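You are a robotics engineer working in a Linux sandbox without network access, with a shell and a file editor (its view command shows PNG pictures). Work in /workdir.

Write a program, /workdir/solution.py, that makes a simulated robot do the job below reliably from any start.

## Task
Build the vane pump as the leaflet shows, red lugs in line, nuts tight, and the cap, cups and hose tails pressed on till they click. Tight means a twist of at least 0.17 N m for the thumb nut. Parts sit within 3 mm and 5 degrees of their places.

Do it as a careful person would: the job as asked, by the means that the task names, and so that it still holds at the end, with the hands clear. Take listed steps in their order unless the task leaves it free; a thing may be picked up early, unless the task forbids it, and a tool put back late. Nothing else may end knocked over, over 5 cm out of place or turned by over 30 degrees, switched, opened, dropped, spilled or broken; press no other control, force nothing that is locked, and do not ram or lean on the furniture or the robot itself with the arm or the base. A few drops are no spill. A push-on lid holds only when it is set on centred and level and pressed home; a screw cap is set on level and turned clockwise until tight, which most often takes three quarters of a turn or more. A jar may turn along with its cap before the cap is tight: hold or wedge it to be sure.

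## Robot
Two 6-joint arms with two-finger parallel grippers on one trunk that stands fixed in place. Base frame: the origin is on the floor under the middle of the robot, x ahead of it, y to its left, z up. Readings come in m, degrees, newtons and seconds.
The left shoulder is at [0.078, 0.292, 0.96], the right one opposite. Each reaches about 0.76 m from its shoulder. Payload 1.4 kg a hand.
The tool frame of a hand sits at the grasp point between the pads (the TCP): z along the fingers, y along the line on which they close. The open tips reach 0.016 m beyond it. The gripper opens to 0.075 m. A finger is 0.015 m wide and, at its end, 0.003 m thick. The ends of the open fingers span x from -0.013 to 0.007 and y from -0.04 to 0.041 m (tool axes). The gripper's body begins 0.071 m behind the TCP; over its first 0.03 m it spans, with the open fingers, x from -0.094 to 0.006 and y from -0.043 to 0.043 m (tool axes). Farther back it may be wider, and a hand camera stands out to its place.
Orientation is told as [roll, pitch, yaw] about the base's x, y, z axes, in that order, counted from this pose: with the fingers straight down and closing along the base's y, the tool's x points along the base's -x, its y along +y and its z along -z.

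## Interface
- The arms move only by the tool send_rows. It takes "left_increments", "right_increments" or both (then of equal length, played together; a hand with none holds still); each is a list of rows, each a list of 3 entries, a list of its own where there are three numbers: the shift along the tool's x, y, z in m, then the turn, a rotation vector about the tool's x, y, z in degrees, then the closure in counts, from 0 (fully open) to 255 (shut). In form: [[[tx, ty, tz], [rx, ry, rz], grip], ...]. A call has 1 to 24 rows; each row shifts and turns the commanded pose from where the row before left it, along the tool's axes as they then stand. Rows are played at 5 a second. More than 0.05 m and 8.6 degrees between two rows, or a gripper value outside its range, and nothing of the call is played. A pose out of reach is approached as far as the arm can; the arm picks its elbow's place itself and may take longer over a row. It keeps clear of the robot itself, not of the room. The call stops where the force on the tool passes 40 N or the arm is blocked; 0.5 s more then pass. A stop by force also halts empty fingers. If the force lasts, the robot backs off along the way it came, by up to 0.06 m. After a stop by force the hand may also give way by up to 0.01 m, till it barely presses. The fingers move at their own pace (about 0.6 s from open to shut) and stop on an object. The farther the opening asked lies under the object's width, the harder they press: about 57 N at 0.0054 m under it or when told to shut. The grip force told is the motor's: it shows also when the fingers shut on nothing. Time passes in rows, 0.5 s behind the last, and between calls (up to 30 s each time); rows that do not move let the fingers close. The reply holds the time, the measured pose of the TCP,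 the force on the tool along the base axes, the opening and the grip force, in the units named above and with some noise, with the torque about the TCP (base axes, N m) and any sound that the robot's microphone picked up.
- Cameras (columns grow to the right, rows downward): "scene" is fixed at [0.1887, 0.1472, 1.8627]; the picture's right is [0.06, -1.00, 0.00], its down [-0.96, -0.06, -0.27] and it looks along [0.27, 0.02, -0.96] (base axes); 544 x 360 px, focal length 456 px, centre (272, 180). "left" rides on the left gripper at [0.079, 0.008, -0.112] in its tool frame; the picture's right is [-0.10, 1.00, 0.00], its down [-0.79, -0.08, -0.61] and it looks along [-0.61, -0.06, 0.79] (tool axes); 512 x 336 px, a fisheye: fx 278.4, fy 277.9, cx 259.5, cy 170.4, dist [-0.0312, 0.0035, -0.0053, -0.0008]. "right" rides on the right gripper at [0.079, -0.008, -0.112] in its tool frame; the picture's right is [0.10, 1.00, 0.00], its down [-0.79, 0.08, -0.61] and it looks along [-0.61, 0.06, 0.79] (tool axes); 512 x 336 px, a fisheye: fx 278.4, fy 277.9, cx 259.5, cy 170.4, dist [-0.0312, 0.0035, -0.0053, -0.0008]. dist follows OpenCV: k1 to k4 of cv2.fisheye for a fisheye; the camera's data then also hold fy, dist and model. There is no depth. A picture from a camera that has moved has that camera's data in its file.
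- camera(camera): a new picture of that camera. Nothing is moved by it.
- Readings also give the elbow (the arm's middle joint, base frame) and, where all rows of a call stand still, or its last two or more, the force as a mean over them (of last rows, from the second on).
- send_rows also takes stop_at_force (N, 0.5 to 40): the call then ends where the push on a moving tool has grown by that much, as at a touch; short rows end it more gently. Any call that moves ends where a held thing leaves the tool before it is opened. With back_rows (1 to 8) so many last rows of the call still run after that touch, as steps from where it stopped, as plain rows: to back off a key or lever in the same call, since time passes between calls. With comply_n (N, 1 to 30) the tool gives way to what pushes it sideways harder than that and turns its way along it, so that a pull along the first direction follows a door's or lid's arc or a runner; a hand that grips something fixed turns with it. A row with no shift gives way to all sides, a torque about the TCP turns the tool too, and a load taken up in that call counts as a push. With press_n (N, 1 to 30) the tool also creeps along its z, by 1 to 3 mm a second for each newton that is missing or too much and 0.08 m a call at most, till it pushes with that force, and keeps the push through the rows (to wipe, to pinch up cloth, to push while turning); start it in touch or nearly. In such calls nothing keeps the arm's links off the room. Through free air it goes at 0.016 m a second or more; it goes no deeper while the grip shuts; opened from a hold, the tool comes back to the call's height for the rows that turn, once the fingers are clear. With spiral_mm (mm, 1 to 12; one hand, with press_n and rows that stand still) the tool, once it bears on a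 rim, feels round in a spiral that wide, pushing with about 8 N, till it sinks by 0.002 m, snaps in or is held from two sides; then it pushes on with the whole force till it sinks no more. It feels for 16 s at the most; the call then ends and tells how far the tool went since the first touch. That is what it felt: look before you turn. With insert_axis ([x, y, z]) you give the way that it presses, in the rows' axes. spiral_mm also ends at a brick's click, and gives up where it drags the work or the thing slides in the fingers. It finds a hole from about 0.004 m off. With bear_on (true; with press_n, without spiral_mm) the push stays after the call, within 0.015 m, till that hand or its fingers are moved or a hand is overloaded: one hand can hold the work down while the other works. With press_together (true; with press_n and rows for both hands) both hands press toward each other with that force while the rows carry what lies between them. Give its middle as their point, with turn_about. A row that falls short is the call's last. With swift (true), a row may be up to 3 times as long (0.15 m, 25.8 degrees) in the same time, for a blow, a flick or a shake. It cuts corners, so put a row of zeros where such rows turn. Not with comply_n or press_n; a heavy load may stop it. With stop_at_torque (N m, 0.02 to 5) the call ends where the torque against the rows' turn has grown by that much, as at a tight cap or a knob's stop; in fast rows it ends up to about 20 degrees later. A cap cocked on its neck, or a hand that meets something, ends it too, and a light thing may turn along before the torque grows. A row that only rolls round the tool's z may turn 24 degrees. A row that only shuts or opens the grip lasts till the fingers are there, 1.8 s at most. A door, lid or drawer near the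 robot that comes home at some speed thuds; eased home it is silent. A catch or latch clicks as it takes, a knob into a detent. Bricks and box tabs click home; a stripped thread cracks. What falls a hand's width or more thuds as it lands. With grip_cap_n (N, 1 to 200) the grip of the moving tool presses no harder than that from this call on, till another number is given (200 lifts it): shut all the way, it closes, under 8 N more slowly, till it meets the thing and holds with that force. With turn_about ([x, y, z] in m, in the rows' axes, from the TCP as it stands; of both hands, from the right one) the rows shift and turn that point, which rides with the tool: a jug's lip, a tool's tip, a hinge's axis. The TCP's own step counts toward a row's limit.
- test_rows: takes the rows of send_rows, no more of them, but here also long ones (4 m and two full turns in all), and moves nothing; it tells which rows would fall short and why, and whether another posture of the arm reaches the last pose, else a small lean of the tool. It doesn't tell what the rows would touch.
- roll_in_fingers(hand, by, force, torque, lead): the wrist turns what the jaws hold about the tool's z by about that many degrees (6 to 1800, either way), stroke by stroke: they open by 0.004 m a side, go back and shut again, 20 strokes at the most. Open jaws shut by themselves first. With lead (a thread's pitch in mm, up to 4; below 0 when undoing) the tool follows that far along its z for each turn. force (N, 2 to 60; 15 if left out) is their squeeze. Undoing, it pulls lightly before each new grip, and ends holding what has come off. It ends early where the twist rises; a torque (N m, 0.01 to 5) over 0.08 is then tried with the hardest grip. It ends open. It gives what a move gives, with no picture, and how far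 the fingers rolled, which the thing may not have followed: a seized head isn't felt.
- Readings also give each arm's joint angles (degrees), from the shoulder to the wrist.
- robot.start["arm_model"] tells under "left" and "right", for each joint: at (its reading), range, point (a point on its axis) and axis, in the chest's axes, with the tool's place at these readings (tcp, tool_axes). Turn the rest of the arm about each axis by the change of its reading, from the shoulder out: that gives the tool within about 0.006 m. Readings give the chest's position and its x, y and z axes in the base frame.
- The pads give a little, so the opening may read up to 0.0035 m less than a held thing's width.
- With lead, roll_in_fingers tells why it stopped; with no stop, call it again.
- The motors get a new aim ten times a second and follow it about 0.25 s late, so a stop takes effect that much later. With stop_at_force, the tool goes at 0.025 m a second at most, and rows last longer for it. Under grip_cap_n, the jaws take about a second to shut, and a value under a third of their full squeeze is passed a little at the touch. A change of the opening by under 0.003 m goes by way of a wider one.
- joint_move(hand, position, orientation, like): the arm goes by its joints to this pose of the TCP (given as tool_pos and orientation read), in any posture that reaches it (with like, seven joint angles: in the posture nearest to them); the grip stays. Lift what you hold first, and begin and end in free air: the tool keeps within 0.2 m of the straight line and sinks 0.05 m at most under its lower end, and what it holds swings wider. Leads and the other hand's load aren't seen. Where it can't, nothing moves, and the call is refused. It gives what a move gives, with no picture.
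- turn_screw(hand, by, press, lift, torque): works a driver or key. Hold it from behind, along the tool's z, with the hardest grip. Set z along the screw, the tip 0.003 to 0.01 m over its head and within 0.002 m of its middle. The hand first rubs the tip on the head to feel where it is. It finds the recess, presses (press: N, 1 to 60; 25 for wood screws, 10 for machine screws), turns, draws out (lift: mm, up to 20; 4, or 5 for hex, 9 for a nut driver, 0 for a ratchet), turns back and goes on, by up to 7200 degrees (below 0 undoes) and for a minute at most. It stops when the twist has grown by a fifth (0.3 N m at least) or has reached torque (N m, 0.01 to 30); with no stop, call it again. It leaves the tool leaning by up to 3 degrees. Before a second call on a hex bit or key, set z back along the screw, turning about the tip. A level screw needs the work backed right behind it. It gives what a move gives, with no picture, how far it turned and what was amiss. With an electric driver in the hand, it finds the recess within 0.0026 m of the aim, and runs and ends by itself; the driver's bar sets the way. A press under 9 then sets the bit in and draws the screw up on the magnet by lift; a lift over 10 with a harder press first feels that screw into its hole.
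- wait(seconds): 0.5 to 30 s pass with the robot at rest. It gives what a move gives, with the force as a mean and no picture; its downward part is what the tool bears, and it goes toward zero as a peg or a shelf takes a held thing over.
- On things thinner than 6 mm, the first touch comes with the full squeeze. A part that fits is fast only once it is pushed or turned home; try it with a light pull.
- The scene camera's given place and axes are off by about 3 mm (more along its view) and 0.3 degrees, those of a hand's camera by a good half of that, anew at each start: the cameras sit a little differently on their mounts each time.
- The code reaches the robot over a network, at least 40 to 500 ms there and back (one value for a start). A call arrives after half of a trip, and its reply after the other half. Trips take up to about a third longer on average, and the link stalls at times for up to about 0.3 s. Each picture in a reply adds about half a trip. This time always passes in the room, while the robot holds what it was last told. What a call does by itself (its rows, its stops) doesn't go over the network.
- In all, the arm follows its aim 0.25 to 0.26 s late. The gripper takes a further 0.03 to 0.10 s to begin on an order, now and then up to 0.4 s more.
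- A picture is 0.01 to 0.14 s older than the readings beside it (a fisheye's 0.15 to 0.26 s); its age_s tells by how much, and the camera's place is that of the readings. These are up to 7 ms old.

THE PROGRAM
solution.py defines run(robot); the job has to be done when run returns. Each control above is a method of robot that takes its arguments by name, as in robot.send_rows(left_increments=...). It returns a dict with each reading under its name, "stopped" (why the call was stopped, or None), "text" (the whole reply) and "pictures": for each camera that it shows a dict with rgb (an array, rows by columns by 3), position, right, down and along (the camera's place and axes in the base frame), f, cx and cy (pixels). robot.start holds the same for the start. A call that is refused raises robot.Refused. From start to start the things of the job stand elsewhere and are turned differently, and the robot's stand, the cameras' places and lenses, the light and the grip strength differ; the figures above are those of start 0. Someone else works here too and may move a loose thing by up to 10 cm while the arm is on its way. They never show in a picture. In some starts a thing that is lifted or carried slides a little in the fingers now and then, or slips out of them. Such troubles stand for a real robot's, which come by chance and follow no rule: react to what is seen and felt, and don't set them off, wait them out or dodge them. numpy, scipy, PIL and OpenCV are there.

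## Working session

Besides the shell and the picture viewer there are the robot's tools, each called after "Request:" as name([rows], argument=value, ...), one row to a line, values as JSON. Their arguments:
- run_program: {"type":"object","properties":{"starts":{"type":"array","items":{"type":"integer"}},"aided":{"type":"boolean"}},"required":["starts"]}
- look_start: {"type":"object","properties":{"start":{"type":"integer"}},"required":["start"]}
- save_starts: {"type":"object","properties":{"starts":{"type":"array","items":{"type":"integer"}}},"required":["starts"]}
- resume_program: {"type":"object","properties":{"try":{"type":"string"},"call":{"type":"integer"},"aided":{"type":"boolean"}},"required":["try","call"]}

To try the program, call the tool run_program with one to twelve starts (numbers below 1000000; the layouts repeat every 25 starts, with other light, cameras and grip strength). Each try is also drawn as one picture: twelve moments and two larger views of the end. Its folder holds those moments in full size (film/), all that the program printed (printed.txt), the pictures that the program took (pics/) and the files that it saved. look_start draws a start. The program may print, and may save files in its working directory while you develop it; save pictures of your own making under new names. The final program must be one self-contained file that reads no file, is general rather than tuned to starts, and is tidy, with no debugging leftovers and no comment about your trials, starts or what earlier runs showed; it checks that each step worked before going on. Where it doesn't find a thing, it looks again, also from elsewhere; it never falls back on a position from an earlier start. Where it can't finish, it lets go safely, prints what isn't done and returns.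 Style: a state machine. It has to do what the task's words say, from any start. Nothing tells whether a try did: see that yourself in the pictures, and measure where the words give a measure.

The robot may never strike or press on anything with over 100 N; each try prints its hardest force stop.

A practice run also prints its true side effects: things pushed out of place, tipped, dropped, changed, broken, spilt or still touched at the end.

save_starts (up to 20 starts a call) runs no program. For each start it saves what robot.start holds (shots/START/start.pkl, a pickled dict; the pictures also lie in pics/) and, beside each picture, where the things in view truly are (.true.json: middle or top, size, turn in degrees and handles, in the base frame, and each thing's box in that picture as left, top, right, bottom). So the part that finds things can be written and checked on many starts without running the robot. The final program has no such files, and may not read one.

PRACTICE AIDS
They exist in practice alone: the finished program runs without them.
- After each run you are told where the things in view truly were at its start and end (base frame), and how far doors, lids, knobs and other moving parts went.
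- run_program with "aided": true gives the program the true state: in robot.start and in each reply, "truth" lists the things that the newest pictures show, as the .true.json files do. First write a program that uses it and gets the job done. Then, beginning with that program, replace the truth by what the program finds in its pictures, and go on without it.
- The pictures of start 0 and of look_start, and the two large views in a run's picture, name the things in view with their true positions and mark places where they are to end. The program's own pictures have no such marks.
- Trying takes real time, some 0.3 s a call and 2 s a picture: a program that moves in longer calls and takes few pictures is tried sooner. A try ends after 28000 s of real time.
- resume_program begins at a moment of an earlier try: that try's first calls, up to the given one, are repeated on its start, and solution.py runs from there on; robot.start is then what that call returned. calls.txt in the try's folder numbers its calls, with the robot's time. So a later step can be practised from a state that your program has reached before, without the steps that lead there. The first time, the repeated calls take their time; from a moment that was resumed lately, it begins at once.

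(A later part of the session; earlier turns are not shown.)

```bash
cd /workdir && wc -l src/* && cat dev/build.py
```

```text
    20 src/00_head.py
   418 src/10_geo.py
   347 src/20_arm.py
   167 src/30_parts.py
    35 src/35_seats.py
    96 src/40_cal.py
    69 src/45_find.py
   234 src/47_things.py
   237 src/50_plan.py
   220 src/60_hand.py
   286 src/70_job.py
    39 src/90_dbg.py
  2168 total
import glob,sys,re
final=len(sys.argv)>1; out=''
for f in sorted(glob.glob('/workdir/src/*.py')):
    if final and 'dbg' in f: continue
    out+=open(f).read()
if final:
    out=''.join(l for l in out.splitlines(True) if not re.match(r'\s*dbg\w*\(',l) and '# dbg' not in l)
    out=re.sub(r'\n{4,}','\n\n\n',out); assert 'dbg' not in out
compile(out,'solution.py','exec'); open('/workdir/solution.py','w').write(out); print(len(out.splitlines()),'lines')
```

```bash
cd /workdir && cat src/00_head.py src/10_geo.py src/20_arm.py
```

```text
"""Builds the vane pump of the leaflet with two arms, guided by the hand cameras."""
import collections
import contextlib
import copy
import enum
import functools
import itertools
import math

import cv2
import numpy as np
from scipy.spatial.transform import Rotation

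MM = 0.001
TABLE = 0.74
UP = np.array([0.0, 0.0, 1.0])


def dbg(*words):  # dbg
    print(*words)  # dbg


# ---------------------------------------------------------------- poses

def turn(axis, degrees):
    """Rotation matrix about a named axis."""
    c, s = math.cos(math.radians(degrees)), math.sin(math.radians(degrees))
    i, j = {"x": (1, 2), "y": (2, 0), "z": (0, 1)}[axis]
    R = np.eye(3)
    R[i, i], R[i, j], R[j, i], R[j, j] = c, -s, s, c
    return R


def from_rotvec(radians):
    return cv2.Rodrigues(np.asarray(radians, float))[0]


def to_rotvec(R):
    sine = np.array([R[2, 1] - R[1, 2], R[0, 2] - R[2, 0], R[1, 0] - R[0, 1]]) / 2
    size, cosine = math.hypot(*sine), (R[0, 0] + R[1, 1] + R[2, 2] - 1) / 2
    if cosine < -0.9:
        return Rotation.from_matrix(R).as_rotvec()
    return sine * math.atan2(size, cosine) / max(size, 1e-15)


def pose(position=(0, 0, 0), R=None):
    T = np.eye(4)
    T[:3, 3] = position
    if R is not None:
        T[:3, :3] = R
    return T


def inverse(T):
    return pose(-T[:3, :3].T @ T[:3, 3], T[:3, :3].T)


def carry(T, points):
    return np.asarray(points, float) @ T[:3, :3].T + T[:3, 3]


def shifted(T, step):
    return pose(T[:3, 3] + step, T[:3, :3])


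def turned_about(T, R, point):
    return pose(point + R @ (T[:3, 3] - point), R @ T[:3, :3])


def unit(v):
    return v / np.maximum(np.linalg.norm(v, axis=-1, keepdims=True), 1e-12)


def wrap(degrees, period=360.0):
    return (degrees + period / 2) % period - period / 2


def heading(v):
    return math.degrees(math.atan2(v[1], v[0]))


def flat(degrees):
    """Level unit vector with this heading."""
    return turn("z", degrees)[:, 0]


def angle_between(a, b):
    return math.degrees(math.acos(np.clip(unit(a) @ unit(b), -1, 1)))


def swing(a, b):
    """Smallest rotation that takes direction a to direction b."""
    return from_rotvec(unit(np.cross(a, b)) * math.radians(angle_between(a, b)))


# ---------------------------------------------------------------- shapes

class Shape:
    """Upright cylinders and prisms, given in mm, with sample points along their edges."""

    def __init__(self, spacing=2.0):
        self.spacing = spacing
        self.rounds, self.prisms, self.edges = [], [], []

    def circle(self, x, y, r, z, weight=1.0, dark=0):
        """dark: 1 where the inside is the darker side, -1 where the outside is."""
        count = max(10, int(2 * math.pi * round(r) / self.spacing))
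        a = np.arange(count) * 2 * math.pi / count
        out = np.stack([np.cos(a), np.sin(a), 0 * a], 1)
        self.edges.append(((out * r + [x, y, z]) * MM, np.cross(UP, out), -out * dark, np.full(count, weight)))
        return self

    def line(self, a, b, weight=1.0, dark=(0, 0, 0)):
        a, b = np.array(a, float), np.array(b, float)
        count = max(2, int(np.linalg.norm(b - a) / self.spacing + 0.01))
        t = (np.arange(count)[:, None] + 0.5) / count
        self.edges.append(((a + t * (b - a)) * MM, np.tile(unit(b - a), (count, 1)),
                           np.tile(np.array(dark, float), (count, 1)), np.full(count, weight)))
        return self

    def outline(self, corners, z, weight=1.0, dark=0):
        """corners run anticlockwise."""
        for a, b in zip(corners, corners[1:] + corners[:1]):
            inward = unit(np.array([a[1] - b[1], b[0] - a[0], 0.0]))
            self.line((*a, z), (*b, z), weight, inward * dark)
        return self

    def cylinder(self, x, y, r, z0, z1, top=1.0, side=1.0, foot=1.0, bore=None):
        """top, side and foot weigh its edges; bore is (x, y, r) of a hole that one can see through."""
        self.rounds.append((x * MM, y * MM, r * MM, z0 * MM, z1 * MM, side, bore and [v * MM for v in bore]))
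        for z, weight in ((z1, top), (z0, foot)):
            if weight:
                self.circle(x, y, r, z, weight)
        return self

    def prism(self, corners, z0, z1, top=1.0, side=1.0, foot=1.0):
        self.prisms.append((np.array(corners, float) * MM, z0 * MM, z1 * MM))
        for z, weight in ((z1, top), (z0, foot)):
            if weight:
                self.outline(corners, z, weight)
        for corner in corners if side else ():
            self.line((*corner, z0), (*corner, z1), side)
        return self

    def add(self, other, T):
        """Joins another shape that stands upright at T."""
        def moved(*plan):
            return carry(T, [*plan, 0])[:2]

        z, R = T[2, 3], T[:3, :3]
        self.rounds += [(*moved(x, y), r, z0 + z, z1 + z, side, bore and [*moved(*bore[:2]), bore[2]])
                        for x, y, r, z0, z1, side, bore in other.rounds]
        self.prisms += [(np.array([moved(*c) for c in corners]), z0 + z, z1 + z) for corners, z0, z1 in other.prisms]
        self.edges += [(carry(T, points), runs @ R.T, dark @ R.T, weights) for points, runs, dark, weights in other.edges]
        return self

    def samples(self, eye):
        """Edge points, their directions, darker sides and weights, with the outlines seen from eye."""
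        edges = list(self.edges)
        for x, y, r, z0, z1, weight, _ in self.rounds:
            if not weight:
                continue
            distance = math.hypot(eye[0] - x, eye[1] - y)
            count = max(1, int((z1 - z0) / (self.spacing * MM) + 0.01))
            z = z0 + (np.arange(count) + 0.5) / count * (z1 - z0)
            for sign in (-1, 1):
                a = math.atan2(eye[1] - y, eye[0] - x) + sign * math.acos(min(1.0, r / max(distance, 1e-9)))
                points = np.stack([0 * z + x + r * math.cos(a), 0 * z + y + r * math.sin(a), z], 1)
                edges.append((points, np.tile(UP, (count, 1)), np.zeros((count, 3)), np.full(count, weight)))
        return [np.concatenate(column) for column in zip(*edges)]

    def pieces(self):
        """Corner points of convex pieces that make up the solids."""
        rim = np.array([flat(a)[:2] for a in range(0, 361, 15)])
        plans = list(self.prisms)
        for x, y, r, z0, z1, _, bore in self.rounds:
            outer = rim * r + [x, y]
            if bore:
                inner = rim * bore[2] + bore[:2]
                plans += [(np.r_[outer[k:k + 2], inner[k:k + 2]], z0, z1) for k in range(len(rim) - 1)]
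            else:
                plans.append((outer, z0, z1))
        for corners, z0, z1 in plans:
            yield np.c_[np.tile(corners, (2, 1)), np.repeat([z0, z1], len(corners))]

    def spans(self, start, step, grow):
        """For each solid, the range of t in which start + t * step is inside it."""
        step = np.where(np.abs(step) < 1e-9, 1e-9, step)

        def between(z0, z1):
            a, b = (z0 - grow - start[:, 2]) / step[:, 2], (z1 + grow - start[:, 2]) / step[:, 2]
            return np.minimum(a, b), np.maximum(a, b)

        def within(x, y, r):
            ox, oy = start[:, 0] - x, start[:, 1] - y
            a = step[:, 0] ** 2 + step[:, 1] ** 2
            b = (ox * step[:, 0] + oy * step[:, 1]) / a
            square = b * b - (ox * ox + oy * oy - r * r) / a
            root = np.where(square > 0, np.sqrt(np.abs(square)), -1e6)
            return -b - root, -b + root

        for x, y, r, z0, z1, _, bore in self.rounds:
            (a, b), (c, d) = between(z0, z1), within(x, y, r + grow)
            enter, leave = np.maximum(a, c), np.minimum(b, d)
            if bore:
                c, d = within(bore[0], bore[1], bore[2] - grow)
                yield enter, np.minimum(leave, c)
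                yield np.maximum(enter, d), leave
            else:
                yield enter, leave
        for corners, z0, z1 in self.prisms:
            enter, leave = between(z0, z1)
            for a, b in zip(corners, np.roll(corners, -1, 0)):
                out = unit(np.array([b[1] - a[1], a[0] - b[0]]))
                rate = step[:, :2] @ out
                t = (grow - (start[:, :2] - a) @ out) / np.where(np.abs(rate) < 1e-12, 1e-12, rate)
                enter = np.where(rate < 0, np.maximum(enter, t), enter)
                leave = np.where(rate < 0, leave, np.minimum(leave, t))
            yield enter, leave

    def upper_side(self, T):
        """Some points well inside the outline on what faces up when the shape lies at T, in its own frame."""
        corners = carry(T, np.concatenate(list(self.pieces())))
        axes = [np.arange(a, b, MM) for a, b in zip(corners.min(0), corners.max(0))]
        start = carry(inverse(T), np.stack(np.meshgrid(axes[0], axes[1], [corners[:, 2].max()]), -1).reshape(-1, 3))
        down = np.tile(-T[2, :3], (len(start), 1))
        depth = np.min([np.where(a < b, a, np.inf) for a, b in self.spans(start, down, -1.2 * MM)], 0)
        hit = np.random.default_rng(0).permutation(np.flatnonzero(np.isfinite(depth)))[:80]
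        return start[hit] + down[hit] * (depth[hit, None] - 1.2 * MM)

    def hides(self, points, eye, grow=-0.1 * MM, skip=0.0):
        """Which points lie behind this shape as seen from eye, leaving out the first skip metres."""
        step = eye - points
        first = skip / np.linalg.norm(step, axis=1)
        hidden = np.zeros(len(points), bool)
        for enter, leave in self.spans(points, step, grow):
            hidden |= np.maximum(enter, first) < np.minimum(leave, 1)
        return hidden


def rectangle(x0, x1, y0, y1):
    return [(x0, y0), (x1, y0), (x1, y1), (x0, y1)]


# ---------------------------------------------------------------- pictures

class Picture:
    """A camera's picture; eye is the camera's pose (right, down, along) as best known."""

    def __init__(self, data):
        self.rgb = np.ascontiguousarray(data["rgb"])
        self.size = self.rgb.shape[:2]
        self.focal = np.array([data["f"], data.get("fy", data["f"])])
        self.centre = np.array([data["cx"], data["cy"]]) - 0.5
        self.dist = np.asarray(data["dist"], float) if data.get("model") == "fisheye" else None
        axes = np.stack([data["right"], data["down"], data["along"]], 1)
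        self.eye = pose(data["position"], Rotation.from_matrix(axes).as_matrix())
        lit = cv2.morphologyEx((self.rgb.max(2) > 2).astype(np.uint8), cv2.MORPH_CLOSE, np.ones((9, 9)))
        self.free = cv2.erode(lit, np.ones((7, 7)), borderValue=0) > 0
        self.wood = np.zeros(3, np.float32)

    def tones(self):
        smooth = cv2.GaussianBlur(self.rgb.astype(np.float32), (0, 0), 0.6)
        return smooth @ np.float32([[0.3, 1, -1], [0.5, 0, 2], [0.2, -1, -1]])

    def hues_of(self, rgb):
        """How much bluer, greener and brighter than the bench's wood these colours are, as logarithms."""
        return np.log(np.asarray(rgb, np.float32) + 8) @ np.float32([[-1, -0.5, 0], [0, 1, 1], [1, -0.5, 0]]) - self.wood

    def bent(self, angle):
        return angle * (1 + sum(k * angle ** (2 * i + 2) for i, k in enumerate(self.dist)))

    def pixels(self, local):
        """Pixels of points given in the camera's axes."""
        if self.dist is None:
            return self.centre + self.focal * local[..., :2] / np.maximum(local[..., 2:], 1e-6)
        r = np.maximum(np.hypot(local[..., 0], local[..., 1]), 1e-12)
        angle = np.arctan2(r, local[..., 2])
        radius = self.bent(np.minimum(angle, 1.3)) + np.maximum(angle - 1.3, 0)
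        return self.centre + self.focal * local[..., :2] * (radius / r)[..., None]

    def project(self, points):
        return self.pixels(carry(inverse(self.eye), points))

    def rays(self, pixels):
        """Directions of sight through these pixels, in the base frame."""
        xy = (np.asarray(pixels, float) - self.centre) / self.focal
        r = np.maximum(np.linalg.norm(xy, axis=-1, keepdims=True), 1e-9)
        angle = np.arctan(r) if self.dist is None else r.copy()
        for _ in range(0 if self.dist is None else 8):
            angle += r - self.bent(angle)
        return np.concatenate([xy / r * np.sin(angle), np.cos(angle)], -1) @ self.eye[:3, :3].T

    def on_level(self, pixels, z):
        rays = self.rays(pixels)
        return self.eye[:3, 3] + rays * (z - self.eye[2, 3]) / np.minimum(rays[..., 2:], -1e-3)

    def shows(self, pixels):
        x, y = np.round(pixels[..., 0]).astype(int), np.round(pixels[..., 1]).astype(int)
        inside = (x >= 0) & (y >= 0) & (x < self.size[1]) & (y < self.size[0])
        return inside & self.free[np.clip(y, 0, self.size[0] - 1), np.clip(x, 0, self.size[1] - 1)]

    def hide(self, points, margin):
        """Leaves the convex outline of these points out of all measuring."""
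        hull = cv2.convexHull(np.clip(np.round(self.project(points)), -2000, 2000).astype(np.int32))
        mask = cv2.fillConvexPoly(np.zeros(self.size, np.uint8), hull, 1)
        cv2.polylines(mask, [hull], True, 1, 2 * margin + 1)
        self.free = self.free & (mask == 0)

    def edges(self, corner, size):
        """How clearly an edge runs through each pixel of a window, for eight directions of its normal."""
        pixels = np.stack(np.meshgrid(*(c + np.arange(n) for c, n in zip(corner, size))), -1)
        field, shown = edge_field(read(self.tones, pixels), 0.04), self.shows(pixels)
        return [np.where(shown, np.clip(field @ np.float32([math.cos(a), math.sin(a)]), 0, 1) ** 3, np.float32(0.15))
                for a in np.arange(8) * math.pi / 4]


def edge_field(tones, faint):
    """Each pixel's edge as a vector of length up to one, at twice the angle of its normal."""
    gx, gy = (cv2.Sobel(tones, -1, *d) / 8 / (tones[..., :1] + 30) for d in ((1, 0), (0, 1)))
    xx, xy, yy = (gx * gx).sum(2), (gx * gy).sum(2), (gy * gy).sum(2)
    return np.stack([xx - yy, 2 * xy], -1) / (xx + yy + faint ** 2)[..., None]


def read(image, pixels):
    """Values of an image between its pixels; pixels is an array of rows of (x, y)."""
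    return cv2.remap(image, np.ascontiguousarray(pixels, np.float32), None, cv2.INTER_CUBIC,
                     borderMode=cv2.BORDER_REPLICATE)


# ---------------------------------------------------------------- fitting shapes to edges

def edge_offsets(picture, pixels, normals, dark, reach):
    """Colour steps across each edge point: their offsets in pixels and their strengths."""
    s = np.arange(-reach - 1, reach + 1.01, 0.5)
    along = normals[:, ::-1] * [-1, 1]
    line = pixels[:, None] + s[:, None] * normals[:, None]
    tones = sum(read(picture.tones, line + k * along[:, None]) for k in (-1, 0, 1)) / 3
    slope = tones[:, 2:] - tones[:, :-2]
    strength = np.where(slope[..., 0] * dark[:, None] > 0, 0, np.linalg.norm(slope, axis=2))
    a, b, c = strength[:, :-2], strength[:, 1:-1], strength[:, 2:]
    peak = (b >= a) & (b > c)
    offsets = s[2:-2] + np.where(peak, 0.25 * (a - c) / np.minimum(a - 2 * b + c, -1e-9), 0)
< truncated lines 345-490 >
....array([0, -0.2, -0.3, 0, 0, 0, 0.6, 0.8, 1.0, 3, 0, -1.5, 0, -0.55, -3, -1.3, -1.3, 0.5, 0])
FLAW_SIZES = np.array([0.7, 0.5, 0.6, 3, 2, 2, 0.2, 0.3, 0.3, 3, 3, 3, 0.3, 0.35, 3, 2.5, 2.5, 2.5, 2.5])
WORKING_POSTURE = np.array([8.0, 9.0, 100.0, 71.0, 90.0, 8.0])


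def foot_shift(side, flaws):
    """The readings are zeroed so that the joints' offsets hardly move the tool in a working posture."""
    offsets = flaws[:6] - USUAL_FLAWS[:6]
    return flaws[9:12] * MM + (tool_pose(side, WORKING_POSTURE) - tool_pose(side, WORKING_POSTURE + offsets))[:3, 3]


def flawed_pose(side, q, flaws):
    slopes = np.radians([q[1], q[1] + q[2] - ELBOW_BEND, q[1] + q[2] + q[3]])
    loads = np.cumsum((np.sin(slopes) * [0.8, 0.5, 0.27])[::-1])[::-1]
    T = tool_pose(side, q + flaws[:6] + np.r_[0, flaws[6:9] * loads, 0, 0])
    links = turn("z", -SIGN[side] * q[0]) @ [flaws[15:18] @ np.sin(slopes), flaws[18], flaws[15:18] @ np.cos(slopes)]
    T = shifted(T, foot_shift(side, flaws) + (links + T[:3, 2] * flaws[14]) * MM)
    return turned_about(T, turn("x", flaws[12]) @ turn("y", flaws[13]), arm_axis(side))


def strain_for(side, q, push):
    """How far the soft joints must be aimed beyond q for the tool to exert this torque and force."""
    T = tool_pose(side, q)
    rates = np.array([twist_between(T, tool_pose(side, q + step), T[:3, 3]) for step in 0.01 * np.eye(6)]) / 0.01
    return np.degrees(rates @ (push * np.repeat([1, math.degrees(MM)], 3)) / STIFFNESS)


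def downward(newtons):
    return np.multiply.outer(newtons, [0, 0, 0, 0, 0, -1.0])


def joint_room(q):
    """Degrees left to the nearest joint limit."""
    return np.minimum(q - LOWEST, HIGHEST - q).min(-1)


def hand_axes(yaw, lean):
    """Tool axes with level closing line, the fingers leaning toward the heading yaw."""
    return turn("z", yaw) @ turn("y", -lean) @ FINGERS_DOWN


def grip_for(width):
    return 255 * (1 - width / 75)


def nominal_mount(side):
    angles = [-37.77, 0, 90 + 5.6 * SIGN[side]]
    return pose([0.0788, 0.00782 * SIGN[side], -0.1132], Rotation.from_euler("xyz", angles, degrees=True).as_matrix())


# The finger's corners as the hand camera sees them, in mm: x, distance from the inner face, z.
FINGER_TIP, FINGER_KINK, FINGER_SHOULDER = (7.53, 1.7, 11.27), (7.9, 6.2, -15.4), (8.08, 21.41, -52.13)
FINGER_BACK = (-6.43, 0, 16.38), (-45.76, 0, -42.97)


def finger_points(corners, sign, width):
    return (np.array(corners, float) + [0, width / 2, 0]) * [1, sign, 1]


def finger_outline(width):
    """Edges of both fingers that stand out against the bench."""
    shape = Shape(2.5)
    for sign in (1, -1):
        tip, kink, shoulder, a, b = finger_points([FINGER_TIP, FINGER_KINK, FINGER_SHOULDER, *FINGER_BACK], sign, width)
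        for start, end, inward in ((tip, kink, -sign), (kink, shoulder, -sign), (a, b, sign)):
            shape.line(start + 0.1 * (end - start), start + 0.9 * (end - start), dark=(0, inward, 0))
        shape.line(tip - [0, 0.8 * sign, 0], tip - [0, 0.2 * sign, 0], 2.0, (0, 0, -1))
    return shape


def gripper_outlines(side, width):
    """Convex pieces of the gripper that cover part of its camera's picture, in mm."""
    for sign in (1, -1):
        yield finger_points([FINGER_TIP, FINGER_KINK, (8, 0, 11), (8, 0, -15), FINGER_BACK[0], (-27, 0, -15)], sign, width)
        yield finger_points([FINGER_KINK, FINGER_SHOULDER, (8, 0, -15), (-27, 0, -15), (6, 24, -64), (6, 0, -66),
                             (-62, 0, -66), (-30, 24, -70)], sign, width)
    for y in range(-42, 42, 14):
        yield np.array([(x, y + step, z) for x in (6, -90) for step in (0, 14) for z in (-74.5, -110)])
    for y in (-20, -1, 18):
        yield np.array([(x, (width / 2 - y - step) * SIGN[side], z)
                        for x in (6, -8) for step in (0, 19) for z in (-64, -76)])


# ---------------------------------------------------------------- one arm

class Interrupted(Exception):
    """A move was stopped by an unexpected touch or by the loss of what the hand held."""


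class Arm:
    """Moves one arm by its true poses and takes its pictures."""

    LAG = np.array([0.17, 0.6, 0.38, 0.22, 0.24, 0.2])
    SLIGHT = np.array([0.06, 0.15, 0.15, 0.2, 0.2, 0.3])
    USUAL_SAG = np.array([0, 0, -0.2, 0, 0, 0])

    def __init__(self, robot, side):
        self.robot, self.side = robot, side
        self.errors = USUAL_FLAWS
        self.mount = self.first_mount = nominal_mount(side)
        self.grip, self.wood = 0, np.zeros(3, np.float32)
        self.sag = self.strain = self.USUAL_SAG
        self.weight, self.load_point, self.clicked = 0.0, np.zeros(3), False
        self.note(robot.start)
        self.aim = self.reading

    def note(self, reply):
        self.reply, self.stopped = reply, reply["stopped"]
        R = Rotation.from_euler("xyz", reply[self.side + "_orientation"], degrees=True).as_matrix()
        self.reading = pose(reply[self.side + "_tool_pos"], R @ FINGERS_DOWN)
        self.force = np.array(reply.get(self.side + "_mean force", reply[self.side + "_wrist_force"]))
        self.torque = np.array(reply[self.side + "_wrist_torque"])
        self.width = reply[self.side + "_gripper_width"] / MM
        self.clicked |= any(line.startswith("heard") and ("snap" in line or "click" in line)
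                            for line in reply["text"].splitlines())
        self.squeeze = reply[self.side + "_grasp_force"]

    def true_pose(self, reading, errors=None):
        q = joint_angles(self.side, reading)
        return flawed_pose(self.side, q, self.errors if errors is None else errors)

    @property
    def pose(self):
        return self.true_pose(self.reading)

    @property
    def joints(self):
        return joint_angles(self.side, self.reading)

    def rough_joints(self, T):
        """About what the joints must read for the tool to lie truly at one or many poses."""
        moved = np.array(T)
        moved[..., :3, 3] -= foot_shift(self.side, self.errors) + T[..., :3, 2] * self.errors[14] * MM
        return joint_angles(self.side, moved) - self.errors[:6] - [0, 0.3, 0.6, 0, 0, 0]

    def joints_for(self, T):
        wanted = q = self.rough_joints(T)
        for _ in range(2):
            q = q + wanted - self.rough_joints(flawed_pose(self.side, q, self.errors))
        return q

    def picture(self, data=None):
        picture = Picture(data or self.robot.camera(camera=self.side)["pictures"][self.side])
        picture.reading = picture.eye @ inverse(nominal_mount(self.side))
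        picture.arm = self
        self.place(picture)
        for piece in gripper_outlines(self.side, self.width):
            picture.hide(carry(picture.tool, piece * MM), 3)
        return picture

    def place(self, picture):
        picture.tool = self.true_pose(picture.reading)
        picture.eye, picture.wood = picture.tool @ self.mount, self.wood

    def find_mount(self, data):
        """Fits the camera's place on the hand to the open fingers in its picture."""
        picture, shape = Picture(data), finger_outline(self.width)
        picture.eye = self.mount
        loose = spread([0.15] * 3, [0.9, 0.9, 2.2], self.mount[:3, :3])
        start = best_shifts(picture, shape, np.eye(4), 8)[0][1]
        fit = Fit(picture, shape, np.eye(4), loose, self.mount[:3, 3], start, reach=8)
        fit = Fit(picture, shape, np.eye(4), loose, self.mount[:3, 3], fit.pose, reach=4)
        if fit.support > 0.6:
            self.mount = self.first_mount = inverse(fit.pose) @ self.mount
        return fit

    def play(self, aims, grip=None, **options):
        """Sends the commanded pose through these poses; ends early at a stop."""
        self.grip = self.grip if grip is None else int(np.clip(round(grip), 0, 255))
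        steps, last = [], self.aim
        for aim in aims:
            twist = twist_between(last, aim, last[:3, 3])
            count = max(1, math.ceil(max(np.linalg.norm(twist[:3]) / 8.4, np.linalg.norm(twist[3:]) / 49)))
            steps += [twisted(last, twist * (k + 1) / count, last[:3, 3]) for k in range(count)]
            last = aim
        for first in range(0, len(steps), 24):
            chain = [self.aim] + steps[first:first + 24]
            moves = [inverse(a) @ b for a, b in zip(chain, chain[1:])]
            rows = [[m[:3, 3].round(7).tolist(), np.degrees(to_rotvec(m[:3, :3])).round(5).tolist(), self.grip]
                    for m in moves]
            self.note(self.robot.send_rows(**{self.side + "_increments": rows}, **options))
            self.aim = chain[-1]
            if self.stopped or "out of reach" in self.reply["text"]:
                self.let_aim_follow()
                return False
        return True

    def let_aim_follow(self):
        """After a call that ended early, makes the commanded pose a known one again."""
        self.aim, self.strain, stopped = self.reading, np.zeros(6), self.stopped
        dbg("   !!", [line for line in self.reply["text"].splitlines() if not line.startswith(("left_", "right_", "chest"))])
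        if "commanded pose is now the measured" not in self.reply["text"]:
            with contextlib.suppress(self.robot.Refused):
                self.note(self.robot.joint_move(hand=self.side, position=self.reply[self.side + "_tool_pos"],
                                                orientation=self.reply[self.side + "_orientation"]))
        self.stopped = stopped

    def aim_for(self, q, push, lead=0.0):
        """The pose to command for the joints to read q while the tool bears its load and exerts this push."""
        T = tool_pose(self.side, q)
        push = push + np.r_[np.cross(T[:3, :3] @ self.load_point, UP), UP] * self.weight
        self.strain = self.sag + (strain_for(self.side, q, push) if push.any() else 0)
        return tool_pose(self.side, np.clip(q + lead + self.strain, *COMMANDABLE))

    def reach(self, path, rest=3, grip=None, pushes=None, **options):
        """Follows joint angles as they shall read, leading each joint by its friction.

        In touch with something, pushes gives the torque and force that the tool shall exert, in all rows or each."""
        held, aims, free = self.joints, [], pushes is None
        lead = np.clip(joint_angles(self.side, self.aim) - self.strain - held, -self.LAG, self.LAG)
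        for q, push in zip(path, np.broadcast_to(np.zeros(6) if free else pushes, (len(path), 6))):
            moving = np.abs(q - held) > self.SLIGHT
            lead, held = np.where(moving, np.sign(q - held) * self.LAG, lead), np.where(moving, q, held)
            aims.append(self.aim_for(q, push, lead))
        done = self.play(aims + aims[-1:] * rest, grip, **options)
        if free and self.stopped:
            raise Interrupted(self.stopped)
        if done and free and rest >= 2:
            self.sag = np.clip(self.sag + (path[-1] - self.joints) * [0, 0.3, 0.3, 0.3, 0.2, 0], -2, 2)
        return done

    def line(self, T, pace=20.0):
        """Joint angles along the straight way to T, pace mm a row at the most."""
        start = self.pose
        twist = twist_between(start, T, start[:3, 3])
        count = max(1, math.ceil(max(np.linalg.norm(twist[:3]) * 3, np.linalg.norm(twist[3:])) / pace))
        return [self.joints_for(twisted(start, twist * (k + 1) / count, start[:3, 3])) for k in range(count)]

    def move(self, T, pace=20.0, **options):
        return self.reach(self.line(T, pace), **options)

    def miss(self, T):
        """How far the tool lies from T, in mm."""
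        return (self.pose - T)[:3, 3] / MM

    def settle(self, T, tolerance, tries=3):
        """Goes straight to T and corrects until the tool lies within so many mm of it."""
        beyond = np.zeros(3)
        for _ in range(tries):
            self.move(shifted(T, beyond), 10, rest=2)
            dbg("     settle", self.miss(T))
            if np.linalg.norm(self.miss(T)) < tolerance:
                return True
            beyond -= 0.3 * np.clip(self.miss(T), -4, 4) * MM
        return False

    def rise(self, height, **options):
        """Goes up by so many mm, as straight as the joints allow."""
        start, z = self.joints, self.reading[2, 3]
        return self.reach([self.raised(start, z + h * MM) for h in np.linspace(0, height, math.ceil(height / 10) + 1)[1:]],
                          **options)

    def ease(self):
        """Takes all strain off the joints, so that the tool stays where it is."""
        return self.play([self.aim_for(self.joints, np.zeros(6))])

    def open_to(self, width, **options):
        return self.play([self.aim], grip_for(width), **options)

    def raised(self, q, height):
        """The posture with the TCP at least this high, as nearly over its place as the joints allow."""
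        T = tool_pose(self.side, q)
        if T[2, 3] >= height:
            return q
        return np.clip(joint_angles(self.side, shifted(T, UP * (height - T[2, 3]))), LOWEST, HIGHEST)

    def climb(self, q, height):
        z = tool_pose(self.side, q)[2, 3]
        return [self.raised(q, h) for h in np.linspace(z, height, math.ceil(max(height - z, 0) / 0.02) + 1)]

    def travel(self, T, relief=None, load=np.zeros((0, 3)), **options):
        """Goes up, across and down to T, high enough for the hand and the points of its load to clear the relief."""
        start, end = self.joints, self.joints_for(T)
        count = math.ceil(max(np.abs(end - start).max() / 6, math.dist(self.pose[:3, 3], T[:3, 3]) / 0.035, 1))
        across, heights = np.linspace(start, end, count + 1), np.full(count + 1, CRUISE)
        if relief:
            poses = np.array([flawed_pose(self.side, q, self.errors) for q in np.linspace(start, end, 4 * count + 1)])
            points = np.r_[hand_points(self.side, round(max(self.width, options.get("opening", 0)))), load]
            lowest = (poses[:, 2, :3] @ points.T).min(1) + poses[:, 2, 3]
            depths = np.maximum(relief.depths(poses, points)[-1], (TABLE - lowest) / MM + TALLEST_PART)
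            needed = np.pad(poses[:, 2, 3] + (depths + 15) * MM + self.reading[2, 3] - self.pose[2, 3], 4, "edge")
            needed = np.array([needed[4 * k:4 * k + 9].max() for k in range(count + 1)])
            heights = np.minimum(np.maximum.accumulate(needed), np.maximum.accumulate(needed[::-1])[::-1])
        self.sag = self.sag + (self.USUAL_SAG - self.sag) * min(count / 12, 0.6)
        ascent = self.climb(start, heights[0])[1:]
        if "opening" in options:
            if ascent:
                self.reach(ascent, 0)
            ascent, options["grip"] = [], grip_for(options.pop("opening"))
        path = [self.raised(q, height) for q, height in zip(across[1:-1], heights[1:])]
        return self.reach(ascent + path + self.climb(end, heights[-1])[::-1], **options)

    def park(self, relief=None):
        place = pose([0.27, 0.37 * SIGN[self.side], 1.0], hand_axes(10 * SIGN[self.side], 10))
        if np.linalg.norm(self.miss(place)) > 30:
            self.travel(place, relief, rest=0, opening=0)
```

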